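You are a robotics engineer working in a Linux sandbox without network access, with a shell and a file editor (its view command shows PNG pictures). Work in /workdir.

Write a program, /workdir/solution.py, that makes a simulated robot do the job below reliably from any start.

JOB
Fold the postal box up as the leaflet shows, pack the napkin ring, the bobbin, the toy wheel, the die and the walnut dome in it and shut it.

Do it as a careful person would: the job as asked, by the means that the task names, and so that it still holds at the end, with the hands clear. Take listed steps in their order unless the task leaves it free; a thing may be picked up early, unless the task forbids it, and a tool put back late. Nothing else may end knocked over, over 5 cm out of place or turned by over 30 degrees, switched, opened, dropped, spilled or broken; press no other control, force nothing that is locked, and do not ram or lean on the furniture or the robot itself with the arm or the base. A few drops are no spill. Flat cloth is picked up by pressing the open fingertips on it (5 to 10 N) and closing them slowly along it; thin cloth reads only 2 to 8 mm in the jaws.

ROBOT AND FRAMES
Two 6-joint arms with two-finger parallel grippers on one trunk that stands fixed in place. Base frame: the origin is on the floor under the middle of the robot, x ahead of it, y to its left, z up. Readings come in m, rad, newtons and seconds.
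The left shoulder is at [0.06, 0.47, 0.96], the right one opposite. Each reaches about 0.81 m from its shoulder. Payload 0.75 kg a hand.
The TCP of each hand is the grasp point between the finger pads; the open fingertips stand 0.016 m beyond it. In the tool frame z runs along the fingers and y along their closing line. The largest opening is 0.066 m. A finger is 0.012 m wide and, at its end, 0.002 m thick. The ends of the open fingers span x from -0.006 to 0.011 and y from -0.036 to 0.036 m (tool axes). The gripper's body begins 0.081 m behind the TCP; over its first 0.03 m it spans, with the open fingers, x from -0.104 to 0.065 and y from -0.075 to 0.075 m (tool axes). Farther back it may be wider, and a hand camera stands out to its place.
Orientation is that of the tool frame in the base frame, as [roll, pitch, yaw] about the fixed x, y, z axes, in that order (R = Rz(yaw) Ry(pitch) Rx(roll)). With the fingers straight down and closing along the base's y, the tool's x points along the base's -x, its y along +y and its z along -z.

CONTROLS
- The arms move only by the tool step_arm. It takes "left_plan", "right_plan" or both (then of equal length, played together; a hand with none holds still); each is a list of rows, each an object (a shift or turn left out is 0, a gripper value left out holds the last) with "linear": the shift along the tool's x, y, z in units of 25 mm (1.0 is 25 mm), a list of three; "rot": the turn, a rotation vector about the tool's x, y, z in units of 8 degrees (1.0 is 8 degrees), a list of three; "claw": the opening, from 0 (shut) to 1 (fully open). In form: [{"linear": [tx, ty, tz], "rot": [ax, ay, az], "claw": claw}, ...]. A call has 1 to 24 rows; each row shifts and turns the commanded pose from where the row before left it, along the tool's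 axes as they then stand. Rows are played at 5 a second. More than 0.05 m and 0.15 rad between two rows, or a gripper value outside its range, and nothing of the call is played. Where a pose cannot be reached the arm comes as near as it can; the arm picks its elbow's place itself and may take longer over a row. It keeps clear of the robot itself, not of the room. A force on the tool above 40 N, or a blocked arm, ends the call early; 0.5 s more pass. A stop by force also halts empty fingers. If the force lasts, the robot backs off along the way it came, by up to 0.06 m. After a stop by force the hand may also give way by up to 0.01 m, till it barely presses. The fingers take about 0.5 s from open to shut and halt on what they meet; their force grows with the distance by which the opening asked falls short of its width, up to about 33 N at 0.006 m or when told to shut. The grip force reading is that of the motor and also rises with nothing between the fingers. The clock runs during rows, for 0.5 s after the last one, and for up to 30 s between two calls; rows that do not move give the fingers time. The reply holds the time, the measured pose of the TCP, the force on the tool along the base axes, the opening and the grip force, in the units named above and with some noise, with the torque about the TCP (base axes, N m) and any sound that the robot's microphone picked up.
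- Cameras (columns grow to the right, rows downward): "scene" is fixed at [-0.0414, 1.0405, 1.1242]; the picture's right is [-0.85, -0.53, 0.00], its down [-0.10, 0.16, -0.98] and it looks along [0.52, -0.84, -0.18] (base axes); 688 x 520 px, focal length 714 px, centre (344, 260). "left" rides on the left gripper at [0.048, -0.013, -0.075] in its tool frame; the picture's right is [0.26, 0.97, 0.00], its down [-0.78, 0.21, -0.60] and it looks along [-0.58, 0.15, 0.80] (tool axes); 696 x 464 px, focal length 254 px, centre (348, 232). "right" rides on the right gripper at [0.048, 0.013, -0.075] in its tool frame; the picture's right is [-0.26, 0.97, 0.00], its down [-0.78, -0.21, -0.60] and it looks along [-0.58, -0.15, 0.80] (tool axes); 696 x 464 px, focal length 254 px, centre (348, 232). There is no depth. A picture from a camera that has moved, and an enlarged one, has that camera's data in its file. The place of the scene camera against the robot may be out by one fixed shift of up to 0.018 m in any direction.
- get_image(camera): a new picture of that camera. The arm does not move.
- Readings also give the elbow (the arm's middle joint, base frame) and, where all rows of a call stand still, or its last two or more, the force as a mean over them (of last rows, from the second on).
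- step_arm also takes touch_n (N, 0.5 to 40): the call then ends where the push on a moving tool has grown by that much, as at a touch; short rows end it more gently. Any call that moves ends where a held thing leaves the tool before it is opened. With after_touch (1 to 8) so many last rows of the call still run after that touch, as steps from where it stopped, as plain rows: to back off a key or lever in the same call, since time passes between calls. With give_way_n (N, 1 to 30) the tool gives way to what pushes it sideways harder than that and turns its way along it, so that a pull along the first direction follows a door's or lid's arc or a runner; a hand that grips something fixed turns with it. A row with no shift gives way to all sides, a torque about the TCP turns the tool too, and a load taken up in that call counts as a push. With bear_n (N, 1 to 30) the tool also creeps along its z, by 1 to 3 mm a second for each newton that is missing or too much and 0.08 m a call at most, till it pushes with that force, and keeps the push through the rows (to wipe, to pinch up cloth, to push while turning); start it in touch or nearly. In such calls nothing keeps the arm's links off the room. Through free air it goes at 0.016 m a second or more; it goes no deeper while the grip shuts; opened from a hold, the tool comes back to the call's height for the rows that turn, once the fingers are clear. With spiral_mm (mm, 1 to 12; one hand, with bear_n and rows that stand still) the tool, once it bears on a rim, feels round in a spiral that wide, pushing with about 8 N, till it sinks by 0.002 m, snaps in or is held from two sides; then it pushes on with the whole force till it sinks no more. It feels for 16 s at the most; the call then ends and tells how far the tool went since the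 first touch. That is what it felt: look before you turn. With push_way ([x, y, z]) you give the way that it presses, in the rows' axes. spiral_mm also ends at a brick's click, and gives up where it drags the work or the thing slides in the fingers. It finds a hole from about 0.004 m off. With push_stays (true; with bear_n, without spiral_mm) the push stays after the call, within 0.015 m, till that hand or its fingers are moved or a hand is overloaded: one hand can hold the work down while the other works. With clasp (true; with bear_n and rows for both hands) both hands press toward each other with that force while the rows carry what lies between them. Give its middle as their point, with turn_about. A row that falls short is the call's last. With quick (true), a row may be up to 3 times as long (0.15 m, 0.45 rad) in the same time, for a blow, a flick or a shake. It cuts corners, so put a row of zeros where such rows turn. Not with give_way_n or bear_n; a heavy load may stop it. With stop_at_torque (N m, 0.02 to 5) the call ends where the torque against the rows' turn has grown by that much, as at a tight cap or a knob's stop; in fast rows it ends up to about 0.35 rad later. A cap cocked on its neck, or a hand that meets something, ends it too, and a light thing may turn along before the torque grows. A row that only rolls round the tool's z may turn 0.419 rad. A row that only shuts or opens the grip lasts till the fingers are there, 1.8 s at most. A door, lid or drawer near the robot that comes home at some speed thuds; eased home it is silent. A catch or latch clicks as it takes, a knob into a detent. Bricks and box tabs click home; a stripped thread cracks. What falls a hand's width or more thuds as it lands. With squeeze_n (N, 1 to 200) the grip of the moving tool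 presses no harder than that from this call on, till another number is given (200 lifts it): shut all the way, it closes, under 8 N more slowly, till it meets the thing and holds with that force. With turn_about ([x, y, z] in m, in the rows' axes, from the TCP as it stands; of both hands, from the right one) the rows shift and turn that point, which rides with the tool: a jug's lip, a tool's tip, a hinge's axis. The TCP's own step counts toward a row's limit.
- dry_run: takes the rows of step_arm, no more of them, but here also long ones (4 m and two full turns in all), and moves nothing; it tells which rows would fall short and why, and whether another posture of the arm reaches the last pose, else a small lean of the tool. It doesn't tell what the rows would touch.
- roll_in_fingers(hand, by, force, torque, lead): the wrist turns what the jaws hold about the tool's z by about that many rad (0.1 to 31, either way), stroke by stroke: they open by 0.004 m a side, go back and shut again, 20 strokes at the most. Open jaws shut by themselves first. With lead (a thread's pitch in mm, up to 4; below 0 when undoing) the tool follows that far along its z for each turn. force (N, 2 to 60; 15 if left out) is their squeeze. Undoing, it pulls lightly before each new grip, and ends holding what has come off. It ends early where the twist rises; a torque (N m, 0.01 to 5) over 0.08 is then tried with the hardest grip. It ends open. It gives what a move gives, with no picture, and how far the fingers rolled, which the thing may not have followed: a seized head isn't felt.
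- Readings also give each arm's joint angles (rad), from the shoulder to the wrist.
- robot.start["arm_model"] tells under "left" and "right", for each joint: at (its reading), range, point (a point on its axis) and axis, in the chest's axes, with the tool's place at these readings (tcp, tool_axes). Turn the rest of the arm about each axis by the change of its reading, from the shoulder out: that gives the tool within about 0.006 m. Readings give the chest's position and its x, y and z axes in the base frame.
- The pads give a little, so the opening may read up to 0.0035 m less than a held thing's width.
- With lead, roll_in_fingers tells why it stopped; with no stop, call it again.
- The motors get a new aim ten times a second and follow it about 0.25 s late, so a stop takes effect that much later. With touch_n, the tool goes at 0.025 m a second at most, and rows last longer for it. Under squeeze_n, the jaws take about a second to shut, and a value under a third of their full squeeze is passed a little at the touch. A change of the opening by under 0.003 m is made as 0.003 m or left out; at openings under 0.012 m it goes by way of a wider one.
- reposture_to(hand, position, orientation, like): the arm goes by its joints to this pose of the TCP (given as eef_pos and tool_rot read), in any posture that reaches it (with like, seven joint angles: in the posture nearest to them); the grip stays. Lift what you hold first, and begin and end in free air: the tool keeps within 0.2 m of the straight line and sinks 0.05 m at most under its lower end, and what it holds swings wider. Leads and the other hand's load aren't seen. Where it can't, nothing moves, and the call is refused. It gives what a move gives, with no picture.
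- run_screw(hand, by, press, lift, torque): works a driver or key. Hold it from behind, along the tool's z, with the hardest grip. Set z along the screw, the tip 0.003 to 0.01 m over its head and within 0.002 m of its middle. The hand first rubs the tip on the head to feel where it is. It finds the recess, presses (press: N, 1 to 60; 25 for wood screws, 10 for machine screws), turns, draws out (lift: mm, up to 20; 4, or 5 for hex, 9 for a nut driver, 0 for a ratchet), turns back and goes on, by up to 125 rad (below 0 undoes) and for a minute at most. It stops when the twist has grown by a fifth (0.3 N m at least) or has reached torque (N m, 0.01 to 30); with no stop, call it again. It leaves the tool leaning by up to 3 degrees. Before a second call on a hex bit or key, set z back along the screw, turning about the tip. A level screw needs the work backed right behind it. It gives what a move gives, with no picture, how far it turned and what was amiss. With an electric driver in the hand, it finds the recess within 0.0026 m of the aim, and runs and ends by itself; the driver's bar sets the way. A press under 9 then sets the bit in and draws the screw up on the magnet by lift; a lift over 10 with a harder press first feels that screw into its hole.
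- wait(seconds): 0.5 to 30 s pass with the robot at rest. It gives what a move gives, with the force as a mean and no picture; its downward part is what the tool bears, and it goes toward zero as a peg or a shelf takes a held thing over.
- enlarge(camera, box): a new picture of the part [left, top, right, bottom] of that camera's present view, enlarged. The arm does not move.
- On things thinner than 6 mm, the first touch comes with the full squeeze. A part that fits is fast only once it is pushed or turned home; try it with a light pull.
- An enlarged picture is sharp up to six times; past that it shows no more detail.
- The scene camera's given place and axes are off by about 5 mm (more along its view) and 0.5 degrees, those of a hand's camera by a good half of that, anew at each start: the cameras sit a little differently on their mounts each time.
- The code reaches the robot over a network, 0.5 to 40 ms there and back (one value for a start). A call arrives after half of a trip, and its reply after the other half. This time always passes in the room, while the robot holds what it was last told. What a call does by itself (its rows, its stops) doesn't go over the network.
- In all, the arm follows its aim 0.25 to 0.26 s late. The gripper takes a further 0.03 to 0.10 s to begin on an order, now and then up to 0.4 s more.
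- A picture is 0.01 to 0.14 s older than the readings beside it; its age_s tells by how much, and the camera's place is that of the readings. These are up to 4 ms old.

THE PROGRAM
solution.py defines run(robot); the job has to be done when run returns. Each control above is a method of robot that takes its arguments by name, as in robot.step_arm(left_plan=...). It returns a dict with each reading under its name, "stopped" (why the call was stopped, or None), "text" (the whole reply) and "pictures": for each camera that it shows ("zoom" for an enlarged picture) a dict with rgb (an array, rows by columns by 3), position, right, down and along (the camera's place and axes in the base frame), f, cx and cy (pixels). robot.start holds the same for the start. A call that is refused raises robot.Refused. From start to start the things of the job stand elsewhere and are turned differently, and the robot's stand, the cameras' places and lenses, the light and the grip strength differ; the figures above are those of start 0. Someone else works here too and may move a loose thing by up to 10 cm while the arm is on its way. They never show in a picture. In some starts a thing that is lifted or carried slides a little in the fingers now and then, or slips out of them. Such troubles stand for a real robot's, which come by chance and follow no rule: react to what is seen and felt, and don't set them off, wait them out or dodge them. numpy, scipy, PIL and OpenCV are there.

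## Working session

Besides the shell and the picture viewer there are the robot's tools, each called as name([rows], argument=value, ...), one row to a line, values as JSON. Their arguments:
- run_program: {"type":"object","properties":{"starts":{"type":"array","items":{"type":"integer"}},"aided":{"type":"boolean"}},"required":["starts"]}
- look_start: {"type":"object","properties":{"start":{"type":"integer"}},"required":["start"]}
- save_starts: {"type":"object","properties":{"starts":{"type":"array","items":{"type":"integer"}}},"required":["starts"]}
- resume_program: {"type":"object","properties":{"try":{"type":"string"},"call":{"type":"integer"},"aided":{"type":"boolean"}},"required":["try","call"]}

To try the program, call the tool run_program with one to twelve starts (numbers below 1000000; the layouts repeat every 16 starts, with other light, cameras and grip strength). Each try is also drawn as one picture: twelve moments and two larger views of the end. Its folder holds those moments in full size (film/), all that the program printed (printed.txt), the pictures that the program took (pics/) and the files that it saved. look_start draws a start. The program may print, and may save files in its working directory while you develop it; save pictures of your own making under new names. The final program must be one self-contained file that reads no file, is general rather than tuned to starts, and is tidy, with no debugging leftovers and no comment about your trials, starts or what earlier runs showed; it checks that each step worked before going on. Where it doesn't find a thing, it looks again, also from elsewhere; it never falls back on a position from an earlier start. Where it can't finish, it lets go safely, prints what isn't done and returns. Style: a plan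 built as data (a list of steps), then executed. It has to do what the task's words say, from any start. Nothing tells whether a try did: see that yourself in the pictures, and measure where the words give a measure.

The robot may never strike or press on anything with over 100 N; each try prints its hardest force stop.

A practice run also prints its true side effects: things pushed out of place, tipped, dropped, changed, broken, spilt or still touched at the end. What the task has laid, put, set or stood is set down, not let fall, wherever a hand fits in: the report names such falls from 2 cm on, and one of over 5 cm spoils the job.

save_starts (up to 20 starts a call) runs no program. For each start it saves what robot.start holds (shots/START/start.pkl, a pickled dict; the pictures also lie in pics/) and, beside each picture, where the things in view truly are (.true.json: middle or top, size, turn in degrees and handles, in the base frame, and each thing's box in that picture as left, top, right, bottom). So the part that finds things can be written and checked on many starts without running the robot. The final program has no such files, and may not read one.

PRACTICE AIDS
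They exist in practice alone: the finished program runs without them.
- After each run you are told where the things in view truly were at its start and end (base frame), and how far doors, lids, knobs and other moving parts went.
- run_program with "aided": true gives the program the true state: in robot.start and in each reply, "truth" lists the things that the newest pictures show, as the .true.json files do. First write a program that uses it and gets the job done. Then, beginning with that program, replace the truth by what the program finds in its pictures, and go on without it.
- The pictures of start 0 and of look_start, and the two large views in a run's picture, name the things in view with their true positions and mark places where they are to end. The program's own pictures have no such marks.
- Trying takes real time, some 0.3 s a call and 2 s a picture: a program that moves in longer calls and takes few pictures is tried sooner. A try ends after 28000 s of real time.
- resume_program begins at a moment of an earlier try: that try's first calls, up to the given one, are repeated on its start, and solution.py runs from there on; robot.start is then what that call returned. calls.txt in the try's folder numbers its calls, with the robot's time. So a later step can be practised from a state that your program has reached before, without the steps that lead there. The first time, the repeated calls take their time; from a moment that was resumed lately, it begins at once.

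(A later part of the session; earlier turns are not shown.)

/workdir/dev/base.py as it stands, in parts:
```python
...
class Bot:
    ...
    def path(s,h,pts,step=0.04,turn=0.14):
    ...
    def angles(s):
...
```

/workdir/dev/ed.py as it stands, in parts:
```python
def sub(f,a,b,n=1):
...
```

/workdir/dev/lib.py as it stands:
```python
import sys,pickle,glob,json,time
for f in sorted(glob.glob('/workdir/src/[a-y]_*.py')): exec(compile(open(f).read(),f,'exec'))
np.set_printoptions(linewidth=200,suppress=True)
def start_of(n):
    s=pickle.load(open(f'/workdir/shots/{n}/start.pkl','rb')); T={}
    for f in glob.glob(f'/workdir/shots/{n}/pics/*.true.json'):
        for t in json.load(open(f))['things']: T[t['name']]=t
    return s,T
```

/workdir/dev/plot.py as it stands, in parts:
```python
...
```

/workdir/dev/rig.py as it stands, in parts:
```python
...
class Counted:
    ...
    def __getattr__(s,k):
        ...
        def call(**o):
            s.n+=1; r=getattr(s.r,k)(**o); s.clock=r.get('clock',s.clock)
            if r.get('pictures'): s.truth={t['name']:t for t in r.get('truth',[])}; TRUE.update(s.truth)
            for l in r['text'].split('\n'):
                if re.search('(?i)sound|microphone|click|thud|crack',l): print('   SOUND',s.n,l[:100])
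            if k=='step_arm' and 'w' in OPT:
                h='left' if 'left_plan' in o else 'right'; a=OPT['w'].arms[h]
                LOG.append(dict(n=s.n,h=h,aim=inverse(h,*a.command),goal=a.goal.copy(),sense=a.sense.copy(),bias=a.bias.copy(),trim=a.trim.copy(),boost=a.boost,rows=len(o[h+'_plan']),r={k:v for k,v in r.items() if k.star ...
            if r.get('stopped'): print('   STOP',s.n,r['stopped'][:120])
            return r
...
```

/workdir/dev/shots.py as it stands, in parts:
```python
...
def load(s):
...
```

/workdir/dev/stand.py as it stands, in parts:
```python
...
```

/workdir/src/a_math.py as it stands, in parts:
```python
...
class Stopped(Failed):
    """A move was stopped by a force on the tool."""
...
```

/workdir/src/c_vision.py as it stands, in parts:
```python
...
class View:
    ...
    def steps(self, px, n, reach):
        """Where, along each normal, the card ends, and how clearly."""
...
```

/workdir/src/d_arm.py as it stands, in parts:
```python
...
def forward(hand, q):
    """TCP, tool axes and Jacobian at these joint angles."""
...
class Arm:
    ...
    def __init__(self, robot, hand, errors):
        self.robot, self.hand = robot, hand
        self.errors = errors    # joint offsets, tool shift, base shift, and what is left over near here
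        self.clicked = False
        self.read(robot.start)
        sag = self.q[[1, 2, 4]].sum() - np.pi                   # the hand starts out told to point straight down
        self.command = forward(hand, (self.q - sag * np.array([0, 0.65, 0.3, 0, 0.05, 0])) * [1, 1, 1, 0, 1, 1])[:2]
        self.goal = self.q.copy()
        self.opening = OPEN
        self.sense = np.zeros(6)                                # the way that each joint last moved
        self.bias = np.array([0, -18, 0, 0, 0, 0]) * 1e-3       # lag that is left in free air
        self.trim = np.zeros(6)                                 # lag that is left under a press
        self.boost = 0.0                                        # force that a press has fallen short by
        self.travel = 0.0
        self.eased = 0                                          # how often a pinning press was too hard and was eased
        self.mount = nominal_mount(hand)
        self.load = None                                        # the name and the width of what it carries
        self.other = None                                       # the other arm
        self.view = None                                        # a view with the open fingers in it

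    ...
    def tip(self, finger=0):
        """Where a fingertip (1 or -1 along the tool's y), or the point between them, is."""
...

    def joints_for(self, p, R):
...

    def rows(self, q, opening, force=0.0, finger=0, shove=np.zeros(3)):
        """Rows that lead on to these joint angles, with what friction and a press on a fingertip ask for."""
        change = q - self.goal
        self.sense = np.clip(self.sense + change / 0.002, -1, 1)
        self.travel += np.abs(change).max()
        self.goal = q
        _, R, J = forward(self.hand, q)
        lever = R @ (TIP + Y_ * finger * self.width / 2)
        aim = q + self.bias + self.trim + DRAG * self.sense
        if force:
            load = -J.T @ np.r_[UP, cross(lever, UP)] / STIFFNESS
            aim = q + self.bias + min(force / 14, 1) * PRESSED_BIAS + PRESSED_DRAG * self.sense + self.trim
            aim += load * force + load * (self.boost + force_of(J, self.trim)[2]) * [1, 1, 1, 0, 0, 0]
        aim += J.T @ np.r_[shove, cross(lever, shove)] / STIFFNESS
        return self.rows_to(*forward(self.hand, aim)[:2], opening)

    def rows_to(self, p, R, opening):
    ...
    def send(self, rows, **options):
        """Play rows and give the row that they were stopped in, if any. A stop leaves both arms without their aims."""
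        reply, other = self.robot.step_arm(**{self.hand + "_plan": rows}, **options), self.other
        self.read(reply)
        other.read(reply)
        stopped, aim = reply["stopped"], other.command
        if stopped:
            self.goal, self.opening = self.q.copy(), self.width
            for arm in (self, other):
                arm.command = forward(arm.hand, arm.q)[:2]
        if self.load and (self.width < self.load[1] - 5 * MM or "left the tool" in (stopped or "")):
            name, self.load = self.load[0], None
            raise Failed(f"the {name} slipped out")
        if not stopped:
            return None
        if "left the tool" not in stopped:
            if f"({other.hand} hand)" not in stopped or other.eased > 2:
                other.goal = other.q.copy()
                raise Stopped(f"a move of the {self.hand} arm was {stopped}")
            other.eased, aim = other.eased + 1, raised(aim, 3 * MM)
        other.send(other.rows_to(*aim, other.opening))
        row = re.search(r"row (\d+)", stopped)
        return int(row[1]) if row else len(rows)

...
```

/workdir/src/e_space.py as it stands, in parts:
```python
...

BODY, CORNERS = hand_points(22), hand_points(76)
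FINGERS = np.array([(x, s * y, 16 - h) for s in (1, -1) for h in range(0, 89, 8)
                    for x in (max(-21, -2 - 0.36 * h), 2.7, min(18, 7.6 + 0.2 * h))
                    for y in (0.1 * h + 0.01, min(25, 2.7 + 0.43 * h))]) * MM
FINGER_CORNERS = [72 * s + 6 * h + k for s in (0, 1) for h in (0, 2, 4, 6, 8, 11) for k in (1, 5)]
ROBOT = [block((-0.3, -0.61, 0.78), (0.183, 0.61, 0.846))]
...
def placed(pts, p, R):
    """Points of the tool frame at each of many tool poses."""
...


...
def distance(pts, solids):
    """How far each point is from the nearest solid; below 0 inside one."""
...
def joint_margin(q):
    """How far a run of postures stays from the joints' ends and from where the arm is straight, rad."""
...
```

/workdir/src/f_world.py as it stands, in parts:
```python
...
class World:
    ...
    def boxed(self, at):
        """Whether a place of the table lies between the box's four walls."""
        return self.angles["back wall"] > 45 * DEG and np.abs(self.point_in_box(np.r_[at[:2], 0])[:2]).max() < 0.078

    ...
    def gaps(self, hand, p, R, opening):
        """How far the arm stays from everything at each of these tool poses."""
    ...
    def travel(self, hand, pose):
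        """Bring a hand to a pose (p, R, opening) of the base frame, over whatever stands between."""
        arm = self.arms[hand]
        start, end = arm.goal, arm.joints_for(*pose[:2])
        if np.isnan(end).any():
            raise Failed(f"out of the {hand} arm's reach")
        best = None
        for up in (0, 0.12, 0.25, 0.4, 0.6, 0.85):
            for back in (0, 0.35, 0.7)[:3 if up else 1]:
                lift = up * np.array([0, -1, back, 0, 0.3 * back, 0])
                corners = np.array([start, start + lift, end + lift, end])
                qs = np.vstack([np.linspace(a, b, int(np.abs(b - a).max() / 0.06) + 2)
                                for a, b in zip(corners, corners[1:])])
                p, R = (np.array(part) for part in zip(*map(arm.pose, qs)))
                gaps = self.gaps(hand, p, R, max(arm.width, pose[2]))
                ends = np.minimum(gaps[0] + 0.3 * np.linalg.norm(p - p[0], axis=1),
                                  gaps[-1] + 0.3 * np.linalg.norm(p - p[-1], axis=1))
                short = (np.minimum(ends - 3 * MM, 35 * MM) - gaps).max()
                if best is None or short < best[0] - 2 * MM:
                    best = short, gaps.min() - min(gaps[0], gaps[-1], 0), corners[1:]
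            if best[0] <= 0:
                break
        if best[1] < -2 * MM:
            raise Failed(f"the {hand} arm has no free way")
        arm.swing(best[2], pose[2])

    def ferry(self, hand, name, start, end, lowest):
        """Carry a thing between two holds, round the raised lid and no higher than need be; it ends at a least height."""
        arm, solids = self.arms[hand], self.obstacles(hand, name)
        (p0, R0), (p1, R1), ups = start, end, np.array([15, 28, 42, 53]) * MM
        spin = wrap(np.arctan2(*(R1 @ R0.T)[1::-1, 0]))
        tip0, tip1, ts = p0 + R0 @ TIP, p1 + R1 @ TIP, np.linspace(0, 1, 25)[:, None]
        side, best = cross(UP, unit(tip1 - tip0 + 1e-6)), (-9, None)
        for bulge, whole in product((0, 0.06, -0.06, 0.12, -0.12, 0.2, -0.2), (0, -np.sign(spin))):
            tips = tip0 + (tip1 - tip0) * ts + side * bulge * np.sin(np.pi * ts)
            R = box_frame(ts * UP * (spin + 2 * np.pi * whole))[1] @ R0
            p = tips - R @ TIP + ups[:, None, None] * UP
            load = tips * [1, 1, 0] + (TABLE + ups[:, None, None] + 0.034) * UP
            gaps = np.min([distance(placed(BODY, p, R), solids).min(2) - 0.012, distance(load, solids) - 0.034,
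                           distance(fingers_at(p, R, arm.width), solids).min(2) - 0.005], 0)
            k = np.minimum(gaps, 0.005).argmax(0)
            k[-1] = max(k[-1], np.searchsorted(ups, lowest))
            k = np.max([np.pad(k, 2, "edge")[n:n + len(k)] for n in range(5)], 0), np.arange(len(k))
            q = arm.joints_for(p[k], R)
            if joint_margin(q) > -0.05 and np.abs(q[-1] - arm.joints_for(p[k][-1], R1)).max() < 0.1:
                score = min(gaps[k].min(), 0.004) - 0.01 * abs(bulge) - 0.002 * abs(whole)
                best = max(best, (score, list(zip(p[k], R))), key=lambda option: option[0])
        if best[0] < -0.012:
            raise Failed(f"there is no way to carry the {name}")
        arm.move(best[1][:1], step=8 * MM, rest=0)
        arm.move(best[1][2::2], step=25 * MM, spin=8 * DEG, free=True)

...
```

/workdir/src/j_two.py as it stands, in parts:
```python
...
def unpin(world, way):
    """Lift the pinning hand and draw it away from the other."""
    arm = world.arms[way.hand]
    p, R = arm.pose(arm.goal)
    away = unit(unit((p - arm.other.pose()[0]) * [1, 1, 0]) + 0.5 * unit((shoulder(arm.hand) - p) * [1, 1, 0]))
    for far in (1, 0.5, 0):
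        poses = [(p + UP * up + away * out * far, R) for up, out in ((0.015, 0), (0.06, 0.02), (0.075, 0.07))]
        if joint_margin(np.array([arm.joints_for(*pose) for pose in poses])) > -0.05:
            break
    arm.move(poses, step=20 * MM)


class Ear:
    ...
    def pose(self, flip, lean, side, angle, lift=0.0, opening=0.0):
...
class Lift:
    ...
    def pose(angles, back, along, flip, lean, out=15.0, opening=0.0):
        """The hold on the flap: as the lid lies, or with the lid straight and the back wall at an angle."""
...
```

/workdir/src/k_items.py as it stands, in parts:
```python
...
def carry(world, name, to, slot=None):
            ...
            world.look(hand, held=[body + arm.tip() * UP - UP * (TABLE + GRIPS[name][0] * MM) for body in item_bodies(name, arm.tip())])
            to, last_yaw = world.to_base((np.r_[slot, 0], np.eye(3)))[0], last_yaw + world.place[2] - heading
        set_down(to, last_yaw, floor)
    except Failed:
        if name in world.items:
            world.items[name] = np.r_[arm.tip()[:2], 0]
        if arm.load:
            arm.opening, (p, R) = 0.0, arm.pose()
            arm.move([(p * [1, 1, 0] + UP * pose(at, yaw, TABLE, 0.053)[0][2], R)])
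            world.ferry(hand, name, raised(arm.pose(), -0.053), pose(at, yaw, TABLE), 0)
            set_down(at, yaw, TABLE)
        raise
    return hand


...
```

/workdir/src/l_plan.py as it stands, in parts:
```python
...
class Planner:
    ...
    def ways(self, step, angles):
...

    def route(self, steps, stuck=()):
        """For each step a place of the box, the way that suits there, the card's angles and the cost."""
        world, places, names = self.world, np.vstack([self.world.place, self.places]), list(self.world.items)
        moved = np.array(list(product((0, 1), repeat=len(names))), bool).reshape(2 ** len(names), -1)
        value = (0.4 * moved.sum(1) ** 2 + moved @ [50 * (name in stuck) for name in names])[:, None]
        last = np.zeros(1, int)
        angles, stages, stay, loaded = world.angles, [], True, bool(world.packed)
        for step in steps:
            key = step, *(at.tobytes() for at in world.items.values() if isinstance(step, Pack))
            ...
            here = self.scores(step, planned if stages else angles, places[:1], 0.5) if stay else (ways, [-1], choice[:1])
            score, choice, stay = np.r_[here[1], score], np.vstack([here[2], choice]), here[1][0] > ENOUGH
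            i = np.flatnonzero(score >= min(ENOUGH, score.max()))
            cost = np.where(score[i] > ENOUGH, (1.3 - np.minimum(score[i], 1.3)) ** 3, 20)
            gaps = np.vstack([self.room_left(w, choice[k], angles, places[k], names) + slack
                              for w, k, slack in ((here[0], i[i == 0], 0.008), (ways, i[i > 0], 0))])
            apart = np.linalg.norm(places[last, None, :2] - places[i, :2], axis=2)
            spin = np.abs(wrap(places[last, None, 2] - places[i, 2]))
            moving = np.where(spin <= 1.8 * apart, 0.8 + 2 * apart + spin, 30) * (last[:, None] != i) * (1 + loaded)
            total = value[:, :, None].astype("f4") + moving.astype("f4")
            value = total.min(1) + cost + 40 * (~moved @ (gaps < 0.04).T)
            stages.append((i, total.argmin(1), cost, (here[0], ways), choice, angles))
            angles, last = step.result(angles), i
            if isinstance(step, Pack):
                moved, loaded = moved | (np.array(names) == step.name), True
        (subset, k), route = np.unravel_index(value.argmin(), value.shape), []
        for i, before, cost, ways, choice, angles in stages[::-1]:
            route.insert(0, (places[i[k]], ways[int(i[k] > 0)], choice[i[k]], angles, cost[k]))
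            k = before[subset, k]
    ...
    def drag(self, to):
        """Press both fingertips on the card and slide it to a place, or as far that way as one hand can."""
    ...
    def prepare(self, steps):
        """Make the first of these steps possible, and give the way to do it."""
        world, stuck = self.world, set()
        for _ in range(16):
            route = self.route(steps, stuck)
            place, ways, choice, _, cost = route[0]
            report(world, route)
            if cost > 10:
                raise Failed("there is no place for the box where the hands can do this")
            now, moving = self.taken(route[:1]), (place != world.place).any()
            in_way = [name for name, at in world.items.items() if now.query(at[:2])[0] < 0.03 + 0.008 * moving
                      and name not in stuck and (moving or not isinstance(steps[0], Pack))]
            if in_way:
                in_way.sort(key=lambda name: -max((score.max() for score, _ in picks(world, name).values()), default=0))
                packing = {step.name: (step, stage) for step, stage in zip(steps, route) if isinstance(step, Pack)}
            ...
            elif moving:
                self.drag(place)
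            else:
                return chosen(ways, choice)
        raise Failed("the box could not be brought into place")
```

```bash
cd /workdir; python - <<'E'
import pickle,glob
for r in sorted(glob.glob('runs/091*')):
    L=pickle.load(open(r+'/log.pkl','rb'))
    for e in L:
        ks=[k for k in e['r'] if 'reach' in k]
        if ks: print(r[-6:],e['n'],e['by'],e['rows'],ks[0][:30],str(e['r'][ks[0]])[:260])
E
cat dev/s.sh dev/o.sh; cat dev/dry.py
```

```text
start1 217 move 8 right hand out of reach, appro row 5 (row 5: the arm would meet the robot's body; short by 0.007 m and 0.0 rad)
start1 222 swing 19 right hand out of reach, appro row 2 (row 2: the arm would meet the robot's body; short by 0.004 m and 0.0 rad)
start1 223 swing 19 right hand out of reach, appro row 4 (row 4: the arm would meet the robot's body; short by 0.004 m and 0.035 rad)
start1 224 swing 5 right hand out of reach, appro row 1 (row 1: the arm would meet the robot's body; short by 0.015 m and 0.017 rad)
start2 343 move 8 right hand out of reach, appro row 7 (row 7: the arm would meet the robot's body; short by 0.018 m and 0.0 rad)
start4 313 move 8 right hand out of reach, appro row 6 (row 6: the arm would meet the robot's body; short by 0.009 m and 0.0 rad)
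start6 238 move 8 right hand out of reach, appro row 7 (row 7: the arm would meet the robot's body; short by 0.009 m and 0.0 rad)
start6 262 move 9 right hand out of reach, appro row 8 (row 8: joint 2 at its end (1 is at the shoulder); short by 0.012 m and 0.0 rad)
start6 329 move 8 right hand out of reach, appro row 7 (row 7: the arm would meet the robot's body; short by 0.009 m and 0.0 rad)
#!/bin/bash
# s.sh run call k1 [levels] [opts]
cat > /workdir/solution.py <<F
import sys; sys.path.insert(0,'/workdir/dev')
from rig import *
def run(robot):
    w,k=begin(robot,'$1',$2,${5:-maxfails=1}); go(w,k,$3,levels={$4})
F
#!/bin/bash
# o.sh run [exclude-regex]
for f in /workdir/runs/$1*/out.txt; do echo "== $f"; grep -Ev "look [lr].*good (1.00|0.9)${2:+|$2}" $f | sed -E 's/ [rl] tips//; s/\. /  /g; s/\.\]/]/g; s/  +/ /g; s/\[ /[/g; s/ \]/]/g' | cut -c1-${W:-150}; done
"""the planner on a layout without the robot: python dev/dry.py start..."""
import sys; sys.path.insert(0,'/workdir/dev')
from stand import *
import lib, traceback
from plot import *
V=int(os.environ.get('V',0)) if (os:=__import__('os')) else 0
EV=[]; SNAP=[]
def sd(w,p): return (np.array(p[:2])@w.table[1][:2,:2]*[1,-1]).round(2)
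def snap(w,tag): SNAP.append((tag,w.place.copy(),dict(w.angles),{k:v.copy() for k,v in {**w.items,**w.packed}.items()}))
def carry(w,name,to,slot=None):
    floor=TABLE+2*HALF*(slot is not None); c=transport(w,name,picks(w,name),to,floor)
    if c is None: raise Failed('no hand can bring '+name)
    at=w.items[name]; w.items[name]=np.r_[to[:2],c[4]]
    if slot is not None: w.packed[name]=w.items.pop(name)
    EV.append(('P' if slot is not None else 'p')+name[0]+f'{c[1][0].upper()}{abs(c[2])}:{c[0]:.1f}'); V and print('   carry',name,sd(w,at),'->',sd(w,to),c[1],c[2],round(c[0],2)); snap(w,'carry '+name); return c[1]
def slide(self,way,arm,end):
    w=self.world; EV.append(f'D{np.linalg.norm((end-w.place)[:2])*100:.0f}'); V and print('   drag',sd(w,w.place),'->',sd(w,end),round(end[2]/DEG),arm.hand)
    w.shift(end+RNG.normal(size=3)*[.005,.005,.025]); snap(w,'drag')
lib.carry=carry; Planner.slide=slide; lib.report=lambda w,r:None
def run(n):
    global RNG; RNG=np.random.default_rng(n); EV.clear(); SNAP.clear(); t0=time.time()
    w=offline(n); P=Planner(w); plan=make_plan(); snap(w,'start'); low=[]
    try:
        for k,s in enumerate(plan):
            way=P.prepare(plan[k:]); sc=P.scores(s,w.angles,w.place[None],.5)[1][0]; low.append((round(sc,2),k))
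            V and print(k,s.what,way.hand,sd(w,w.place),round(w.place[2]/DEG),round(sc,2))
            EV.append(str(k)) if EV[-1:] and not EV[-1].isdigit() else 0
            if isinstance(s,Pack): s.do(w,way,P)
            w.angles=s.result(w.angles); w.shift(w.place+RNG.normal(size=3)*[.002,.002,.01])
    except Failed as e: EV.append('FAILED '+s.what+': '+str(e)); snap(w,'failed')
    print(n,f'{time.time()-t0:.0f}s',' '.join(EV),'low',[(float(a),b) for a,b in sorted(low)[:3]],flush=True)
    return w
def draw(w,name):
    tiles=[]; B=w.table[1][:2,:2]
    def px(p): s,d=(np.atleast_2d(p)[:,:2]@B*[1,-1]).T; c=w.table[0][:2]@B*[1,-1]; return np.c_[190-(s-c[0])*300,100-(d-c[1])*300].round().astype('i4')
    for tag,pl,ang,items in SNAP[:20]:
        im=np.full((230,380,3),255,'u1')
        for c,R,h,_ in [w.table]+w.fixed:
            cv2.polylines(im,[cv2.convexHull(px(c+np.array(list(product((1,-1),repeat=3)))*h@R.T))],True,(150,150,150))
        t,Bb=box_frame(pl)
        for k,(R,at) in panel_frames(ang).items(): cv2.polylines(im,[px((PANELS[k]['poly']@R[:,:2].T+at)@Bb.T+t)],True,(40,100,160))
        for k,at in items.items(): cv2.circle(im,tuple(map(int,px(at)[0])),6,(0,0,200)); cv2.putText(im,k[0],tuple(map(int,px(at)[0]+(-4,4))),0,.35,(0,0,0))
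        cv2.putText(im,tag,(3,12),0,.4,(0,0,0)); tiles.append(im)
    tiles+=[tiles[0]*0]*(-len(tiles)%4); cv2.imwrite(name,np.vstack([np.hstack(tiles[i:i+4]) for i in range(0,len(tiles),4)]))
if __name__=='__main__':
    for n in map(int,sys.argv[1:]): draw(run(n),f'/tmp/dry{n}.png')
```

```bash
cd /workdir; grep -nE -A14 "MARK.*\[(6|8)\]" runs/091_start2/out.txt | cut -c1-170 | head -50; cat dev/lg.py
```

```text
127:MARK 220 441s 306s  [6] turn the right front ear in
128-  route from [0.198 0.319] 44 -> here left cost 0.00 score 1.18 {'grip': [-1, 0]} 
129-  224 look r n 81 good 0.81 dx [0.2 0.4 0.4] err [ 5.  -3.6] -0.1 
130- 230 pin: r tips [-168.1 -0.1 2.9] [-168.1 -3.3 1.6] lag [-1.8 1.6 1. ] F [ 2. 1. 13.] w 3.4/4.0 sq 0
131-  231 look l n 62 good 0.95 dx [-1.8  0.3 -0.4] err [ 6.  -3.2] -0.2 {'right side': (87, None), 'right front ear': (-13, -12)}
132- 234 grip: l tips [118.6 91.2 22.3] [119. 89.3 22.4] lag [-0.5 0.6 1.2] F [-0. -1. 7.] w 2.0/0.0 sq 32
133- 236 over: l tips [48.1 68.9 24.4] [47.4 70.9 24.3] lag [0.9 2.4 1.2] F [ -4. -12. -2.] w 2.2/0.0 sq 32
134-   T 242 {lid: 1, right front ear: 82, back wall: -1, box: (0.357, -0.089, 45.0, 0)}
135-  doubt 10.8  242 look l n 183 good 0.86 dx [ 1.3 -1.6  0.1] err [ 6.7 -2. ] -0.9 {'right side': (87, None), 'right front ear': (80, 82)}
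136-MARK 242 478s 330s  [7] turn the left front ear in
137-  route from [0.198 0.319] 44 -> [0.21  0.293] 43 right cost 0.10 score 0.68 {'grip': [1, 10]} 
138-  247 look r n 58 good 0.90 dx [ 0.9 -0.1  0.3] err [ 6.3 -2.4] -0.8 
139- 253 drag: r tips [ 5.9 23.7 0.7] [-49.4 25.8 1.2] lag [-0.9 1.7 0.6] F [-6. -7. 13.] w 55.4/56.0 sq 0
140-   T 256 {back wall: 0, box: (0.349, -0.063, 45.0, 0)}
141-  doubt 1.0  256 look r n 136 good 0.82 dx [ 0.3  2.5 -0.2] err [ 5.3 -3.8] -0.8 
--
160:MARK 305 596s 406s  [8] turn the right back ear in
161-  route from [0.209 0.301] 44 -> [0.29  0.293] 43 right cost 0.00 score 0.86 {'grip': [-1, 0]} 
162-  311 look r n 57 good 0.89 dx [0.3 0.2 0.2] err [ 6.2 -3.8] -0.5 
163- 317 drag: r tips [32.9 4.2 0.7] [-22.2 5.2 1. ] lag [ 0.1 -0.5 0.6] F [-9. -3. 15.] w 55.1/56.0 sq 0
164- 318 drag: r tips [72.2 8.5 0.6] [17.1 9.8 1. ] lag [ 1.3 -0.7 0.7] F [-12. -1. 16.] w 55.1/56.0 sq 0
165-   T 321 {right front ear: 81, left front ear: 79, front wall: 0, box: (0.401, -0.007, 45.0, 0)}
166-  doubt 0.9  321 look r n 178 good 0.90 dx [ 5.4 -1.  -0. ] err [ 5.7 -2.9] -1.0 
167-  route from [0.285 0.29 ] 44 -> here left cost 0.10 score 1.01 {'grip': [1, 10]} 
168-   T 327 {lid: 0}
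169-  327 look r n 63 good 0.97 dx [1.  2.8 0. ] err [ 6.  -4.4] -0.8 
170- 333 pin: r tips [-271.8 -2.2 2.6] [-269. -0.6 2.6] lag [0.4 1.3 0.7] F [-3. -2. 20.] w 3.2/4.0 sq 0
171-  334 look l n 88 good 0.93 dx [0.  0.2 0. ] err [ 6.  -4.5] -0.8 {'right side': (86, 86), 'right back ear': (-13, -12)}
172- 337 grip: l tips [-118.2 91.3 22. ] [-117.8 93.3 21.9] lag [-0.3 -0.9 1.4] F [0. 1. 3.] w 2.0/0.0 sq 32
173- 339 over: l tips [-47.9 73.2 24.8] [-48.7 70.9 24.9] lag [-0.4 0.7 0.8] F [-2. -7. -3.] w 2.5/0.0 sq 32
174-   T 345 {right back ear: 80, box: (0.398, -0.003, 46.0, 0)}
import sys,pickle,glob; sys.path.insert(0,'/workdir/dev')
from lib import *
L=pickle.load(open(glob.glob(f'/workdir/runs/{sys.argv[1]}*/log.pkl')[0],'rb')); a,b=map(int,sys.argv[2:4])
np.set_printoptions(linewidth=200,suppress=True)
for e in L:
    if a<=e['n']<=b and (len(sys.argv)<5 or e['h'][0]==sys.argv[4]):
        h=e['h']; q=np.array(e['r'][h+'_joint angles'])[JOINTS]
        print(e['n'],h[0],e['by'][:6],e['rows'],'q',q.round(2),'miss',((e['goal']-q)*1e3).round().astype(int),'aim-q',((e['aim']-q)*1e3).round().astype(int),'s',e['sense'].round().astype(int),'b',(e['bias']*1e3).round().astype(int)[:3],'F',np.round(e['r'][h+'_force']).astype(int))
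```

```bash
cd /workdir; python - <<'E'
import sys,pickle,glob; sys.path.insert(0,'/workdir/dev')
from lib import *
np.set_printoptions(linewidth=200,suppress=True)
L=pickle.load(open(glob.glob('runs/091_start2/log.pkl')[0],'rb'))
for e in L:
    if 233<=e['n']<=239 or 336<=e['n']<=342:
        h=e['h']; q=np.array(e['r'][h+'_joint angles'])[JOINTS]
        print(e['n'],h[0],e['by'][:6],e['rows'],'aim-q',((e['aim']-q)*1e3).round().astype(int),'s',e['sense'].round().astype(int),'F',np.round(e['r'][h+'_force']).astype(int),'T',e['r'][h+'_wrist_torque'])
E
```

```text
233 l move 5 aim-q [  0  -6  15  12 -11  -1] s [ 0  1  1 -1 -1 -1] F [ 0 -1  2] T [0.1, 0.05, -0.03]
234 l do 2 aim-q [ 0 -6 11 10 -5  5] s [ 0  1  1 -1 -1 -1] F [ 1 -1 10] T [-0.04, 0.11, -0.03]
235 l move 19 aim-q [  1 -53  19  10 -10 -15] s [ 1 -1  1 -1 -1 -1] F [ 5 -8 -2] T [0.22, -0.04, 0.08]
236 l move 3 aim-q [  3 -52  21   7  -6 -46] s [ 1 -1  1 -1 -1 -1] F [  5 -11  -2] T [-0.01, -0.12, 0.6]
237 l move 10 aim-q [ -2 -26  19   8 -13   5] s [-1  0  0  1  0  1] F [0 1 0] T [0.0, -0.13, 0.0]
238 l move 2 aim-q [  2 -26  19   7 -13   2] s [-1  0  0  1  0  1] F [ 0 -2  1] T [0.07, 0.02, -0.02]
239 l move 6 aim-q [  2 -61  10   9 -10  -1] s [-1 -1 -1  1  1  0] F [ 0  0 -3] T [-0.06, -0.02, 0.01]
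336 l move 5 aim-q [ 3  0  5 18 -6 -4] s [ 1  1  1  1 -1 -1] F [ 0 -1  2] T [0.12, 0.05, -0.03]
337 l do 2 aim-q [ 3 -3  5 16 -6  5] s [ 1  1  1  1 -1 -1] F [-1  2  4] T [0.03, -0.09, -0.09]
338 l move 19 aim-q [  4 -33   8  10  -1  -3] s [-1  0  1 -1  1  1] F [ 1 -4 -2] T [-0.14, -0.17, 0.05]
339 l move 4 aim-q [  1 -44   9  15   6  48] s [-1 -1  1  0  1  1] F [ 3 -6 -3] T [-0.14, -0.06, -0.71]
340 l move 10 aim-q [  2  -3  -9  18 -14 -11] s [ 0  1 -1  1 -1 -1] F [-4  6  3] T [0.2, 0.09, -0.02]
341 l move 2 aim-q [  2  -3  -9  18 -12  -8] s [ 0  1 -1  1 -1 -1] F [0 1 0] T [-0.06, -0.04, 0.0]
342 l move 6 aim-q [  2 -51  -1  10 -10  -3] s [ 0 -1 -1  1  1 -1] F [-1  1 -3] T [-0.1, -0.06, -0.01]
```

```bash
cd /workdir; grep -h -B3 -A3 SOUND runs/091*/out.txt | cut -c1-150 | head -40; cp -r src /tmp/src_091; python - <<'E'
import sys; sys.path.insert(0,'/workdir/dev')
from ed import *
sub('src/d_arm.py','''        self.travel = 0.0
        self.eased''','''        self.lead = np.zeros(6)                                 # how far the last aim lay beyond the goal
        self.travel = 0.0
        self.eased''',1)
sub('src/d_arm.py','''        return self.rows_to(*forward(self.hand, aim)[:2], opening)
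''','''        self.lead = aim - q
        return self.rows_to(*forward(self.hand, aim)[:2], opening)
''',1)
sub('src/d_arm.py','''        if self.load and (self.width''','''        elif any("out of reach" in key for key in reply):       # the aim has been cut short too
            short = np.linalg.norm(self.pose(self.goal)[0] - self.pose()[0])
            self.goal, self.command = self.q.copy(), forward(self.hand, self.q + self.lead)[:2]
            if short > 0.03:
                raise Stopped(f"the {self.hand} arm could not go on")
        if self.load and (self.width''',1)
sub('src/f_world.py','''                ends = np.minimum(gaps[0] + 0.3 * np.linalg.norm(p - p[0], axis=1),
                                  gaps[-1] + 0.3 * np.linalg.norm(p - p[-1], axis=1))
''','''                ends = np.min([gaps[k] + 0.3 * np.linalg.norm(p - p[k], axis=1) + 0.015 * np.abs(qs - qs[k]).max(1)
                               for k in (0, -1)], 0)
''',1)
sub('src/f_world.py','''self.angles["back wall"] > 45 * DEG and''','''self.angles["front wall"] > 60 * DEG and''',1)
sub('src/f_world.py','np.array([15, 28, 42, 53]) * MM','np.array([15, 30, 46, 62]) * MM',1)
sub('src/k_items.py','0.053)[0][2], R)])','0.062)[0][2], R)])',1)
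sub('src/k_items.py','-0.053)','-0.062)',1)
sub('src/j_two.py','''        if joint_margin(np.array([arm.joints_for(*pose) for pose in poses])) > -0.05:
            break
''','''        ps = np.array([at for at, _ in poses])
        if joint_margin(arm.joints_for(ps, R)) > 0 and distance(placed(BODY, ps[1:], R), world.fixed).min() > 0.018:
            break
''',1)
sub('src/e_space.py','''FINGERS = np.array([(x, s * y, 16 - h) for s in (1, -1) for h in range(0, 89, 8)
                    for x in (max(-21, -2 - 0.36 * h), 2.7, min(18, 7.6 + 0.2 * h))
                    for y in (0.1 * h + 0.01, min(25, 2.7 + 0.43 * h))]) * MM
''','''FINGERS = np.vstack([finger_points(finger, range(0, 89, 8)) for finger in (1, -1)])
''',1)
sub('src/e_space.py','''BODY, CORNERS = hand_points''','''def finger_points(finger, heights):
    """Points round a shut finger (1 or -1 along the tool's y) at so many mm from its tip."""
    return np.array([(x, finger * y, 16 - h) for h in heights
                     for x in (max(-21, -2 - 0.36 * h), 2.7, min(18, 7.6 + 0.2 * h))
                     for y in (0.1 * h + 0.01, min(25, 2.7 + 0.43 * h))]) * MM


BODY, CORNERS = hand_points''',1)
sub('dev/rig.py','''            if r.get('stopped'):''','''            for key in r:
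                if 'out of reach' in key: print('   CLIP',s.n,r[key][:100])
            if r.get('stopped'):''',1)
# planner
sub('src/l_plan.py','''    def route(self, steps, stuck=()):''','''    def route(self, steps, stuck=(), drags=0):''',1)
sub('src/l_plan.py','''* (last[:, None] != i) * (1 + loaded)
''','''* (last[:, None] != i)
            moving *= 1 + loaded + max(drags - 1, 0) * (not stages)
''',1)
sub('src/l_plan.py','''        world, stuck = self.world, set()
        for _ in range(16):
            route = self.route(steps, stuck)
''','''        world, stuck, drags = self.world, set(), 0
        for _ in range(16):
            route = self.route(steps, stuck, drags)
            if not drags and (route[0][0] != world.place).any():            # go by the card's angles as they have turned out
                self.tables = {key: table for key, table in self.tables.items()
                               if key[0] is not steps[0] or table[1] is self.ways(steps[0], world.angles)}
                route = self.route(steps, stuck)
''',1)
sub('src/l_plan.py','''                self.drag(place)
''','''                self.drag(place)
                drags += 1
''',1)
E
grep -n "def scan" -A32 src/c_vision.py
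```

```text
   T 202 {right back ear: -8}
  202 look r n 42 good 0.88 dx [ 0.3 -0.5 -0.1] err [1.4 0.9] -0.7 
 207 pin: r tips [-173. -2.2 3.5] [-171.2 0.9 3.5] lag [ 2. 0.6 -0.2] F [-8. -2. 19.] w 3.6/4.0 sq 0
  208 look l n 74 good 0.91 UNSOUND dx [-1.4 -2.1  0.2] err [0.5 2.3] -0.5 {'right side': (85, None), 'right front ear': (-9, -8)}
 211 grip: l tips [117.7 91.5 23.2] [118.1 89.3 23.4] lag [ 0.8 -0.9 0.1] F [1. 1. 9.] w 2.2/0.0 sq 24
 213 over: l tips [54.4 69.5 26. ] [53.5 72. 25.7] lag [-5.2 2.3 -0.1] F [ 1. -10. -2.] w 2.6/0.0 sq 24
   T 219 {right front ear: 81}
--
   T 256 {back wall: 0, box: (0.349, -0.063, 45.0, 0)}
  doubt 1.0  256 look r n 136 good 0.82 dx [ 0.3  2.5 -0.2] err [ 5.3 -3.8] -0.8 
  route from [0.208 0.295] 44 -> here right cost 0.10 score 0.50 {'grip': [1, 10]} 
  261 look l n 56 good 0.62 UNSOUND dx [-1.2 -0.5  0.1] err [ 5.6 -2.9] -0.8 
 266 pin: l tips [161.2 57.4 2.6] [159.1 53.8 3.5] lag [-0.1 -0.6 -0.6] F [-1. 8. 23.] w 4.3/4.0 sq 0
  267 look r n 66 good 0.92 dx [-1.1  1.2  0.3] err [ 5.4 -1.5] -1.0 {'left side': (87, 86), 'left front ear': (11, -16)}
 270 grip: r tips [125.4 -81.1 39.6] [125.4 -81.1 39.6] lag [ -6.3 5.1 -15.3] F [ 1. -1. 12.] w 0.0/0.0 sq 25
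--
 522 more: r tips [ 81.4 -61. 45.8] [ 76.7 -61.1 45.8] lag [ 2. -1. 3.5] F [-8. 2. 25.] w 4.7/4.0 sq 0
 522 pressed: l tips [90.1 24.2 9.3] [76.7 24.2 8.1] lag [-2.6 -4.3 9.5] F [-0. -1. 1.] w 13.5/14.0 sq 0
 523 pressed: l tips [88.7 24.1 8.9] [79.3 24.1 8. ] lag [-3.2 -4.2 9.7] F [1. 0. 2.] w 9.4/6.0 sq 21
   SOUND 524 heard: click, click
 525 more: r tips [ 82. -61.2 44.6] [ 77.3 -61.2 44.6] lag [ 1.4 -0.8 4.7] F [-7. 2. 23.] w 4.7/4.0 sq 0
 525 pressed: l tips [91.4 25. 8.4] [77.3 25. 7.1] lag [-3.4 -5.1 10.4] F [1. 4. 2.] w 14.2/14.0 sq 0
   T 532 {wall top: 85, front wall: 89, inner wall: 94, right side: 89, left side: 89}
--
MARK 273 513s 354s  [6] turn the right front ear in
  route from [0.133 0.333] 53 -> here left cost 0.10 score 0.96 {'grip': [-1, 10]} 
   T 279 {right back ear: -13}
  279 look r n 64 good 0.78 UNSOUND dx [ 0.4 -0.2 -0.1] err [-1.1 -4. ] -0.3 
 285 pin: r tips [-173. -1.6 2.5] [-168.4 1.1 2.5] lag [0.6 0.2 0.8] F [-5. -1. 19.] w 5.3/4.0 sq 0
  286 look l n 95 good 0.93 dx [-0.8  1.1 -0.5] err [ 0.5 -4.9] -0.5 {'right side': (85, None), 'right front ear': (-17, -16)}
 289 grip: l tips [116.6 94.1 24.1] [117.1 92.4 24.2] lag [ 0.9 0.3 -1. ] F [-1. -3. 6.] w 1.8/0.0 sq 33
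--
  doubt 2.5  229 look r n 125 good 0.84 dx [ 1.2 -0.2 -0.2] err [ 2.  -0.3] -0.4 {'left side': (84, 84)}
MARK 229 442s 311s  [6] turn the right front ear in
  route from [0.197 0.298] 42 -> here left cost 0.00 score 1.18 {'grip': [-1, 0]} 
  235 look r n 11 good 0.73 UNSOUND dx [-0.  -0.4  0.1] err [ 1.9 -0.1] -0.4 
 240 pin: r tips [-172.8 -0.9 2.3] [-169.8 0.8 2.3] lag [ 1.2 -0. 1. ] F [-3. -0. 18.] w 3.4/4.0 sq 0
  241 look l n 72 good 0.92 dx [-0.9 -0.9  0.5] err [1.8 0.5] -0.3 {'right side': (85, None), 'right front ear': (-11, -11)}
 244 grip: l tips [118.2 92. 22.4] [118.6 90.2 22.5] lag [ 0.1 -0.5 0.8] F [-0. 2. 2.] w 1.9/0.0 sq 26
--
185:    def scan(self, c, R, angles, names):
186-        """The angles of these panels at which the card covers most of what looks like card."""
187-        moving = sorted({k for name in names for k in CARRIED[name]})
188-        still = self.mask(c, R, angles, 0.5, [k for k in range(len(NAMES)) if k not in moving])
189-        gain, believed = self.small * (1 - still), np.array([angles[name] for name in names])
190-
191-        def score(values):
192-            mask = self.mask(c, R, {**angles, **dict(zip(names, values))}, 0.5, moving)
193-            return cv2.mean(gain, mask)[0] * cv2.countNonZero(mask) - 0.8 * np.abs(values - believed).sum() / DEG
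194-
195-        def span(name, step):
196-            return np.arange(-28 if "ear" in name else 0, 99 if name.endswith(("t wall", "k wall", "lid")) else 127, step) * DEG
197-
198-        best = max([believed, *np.array(list(product(*(span(name, 5 * len(names) - 1) for name in names))))], key=score)
199-        for k, name in enumerate(names * (len(names) > 1)):
200-            best = max([best, *(np.r_[best[:k], a, best[k + 1:]] for a in span(name, 4))], key=score)
201-        return {**angles, **dict(zip(names, best))}
202-
203-    def steps(self, px, n, reach):
204-        """Where, along each normal, the card ends, and how clearly."""
205-        offsets = np.arange(-reach - 2, reach + 2.1, 0.5)
206-        values = profiles(self.warmth, px, n, offsets)
207-        offsets, row = offsets[3:-3], np.arange(len(px))
208-        drop = (values[:, :-6] - values[:, 6:]) * (values[:, :-6] > 0.1) * (profiles(self.hidden, px, n, offsets) < 0.5)
209-        j = (np.minimum(drop, 0.3) * np.exp(-0.5 * (offsets / reach) ** 2)).argmax(1)
210-        for _ in range(8):
211-            on, back = (drop[row, np.clip(j + d, 0, len(offsets) - 1)] > drop[row, j] for d in (1, -1))
212-            j = j + on - (back & ~on)
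213-        near = np.clip(j[:, None] + np.arange(-3, 4), 0, len(offsets) - 1)
214-        weight = np.maximum(drop[row[:, None], near] - 0.6 * drop[row, j][:, None], 1e-9)
215-        return (offsets[near] * weight).sum(1) / weight.sum(1), ramp(drop[row, j], 0.1, 0.25)
216-
217-    def fit(self, c, R, angles, prior):
```

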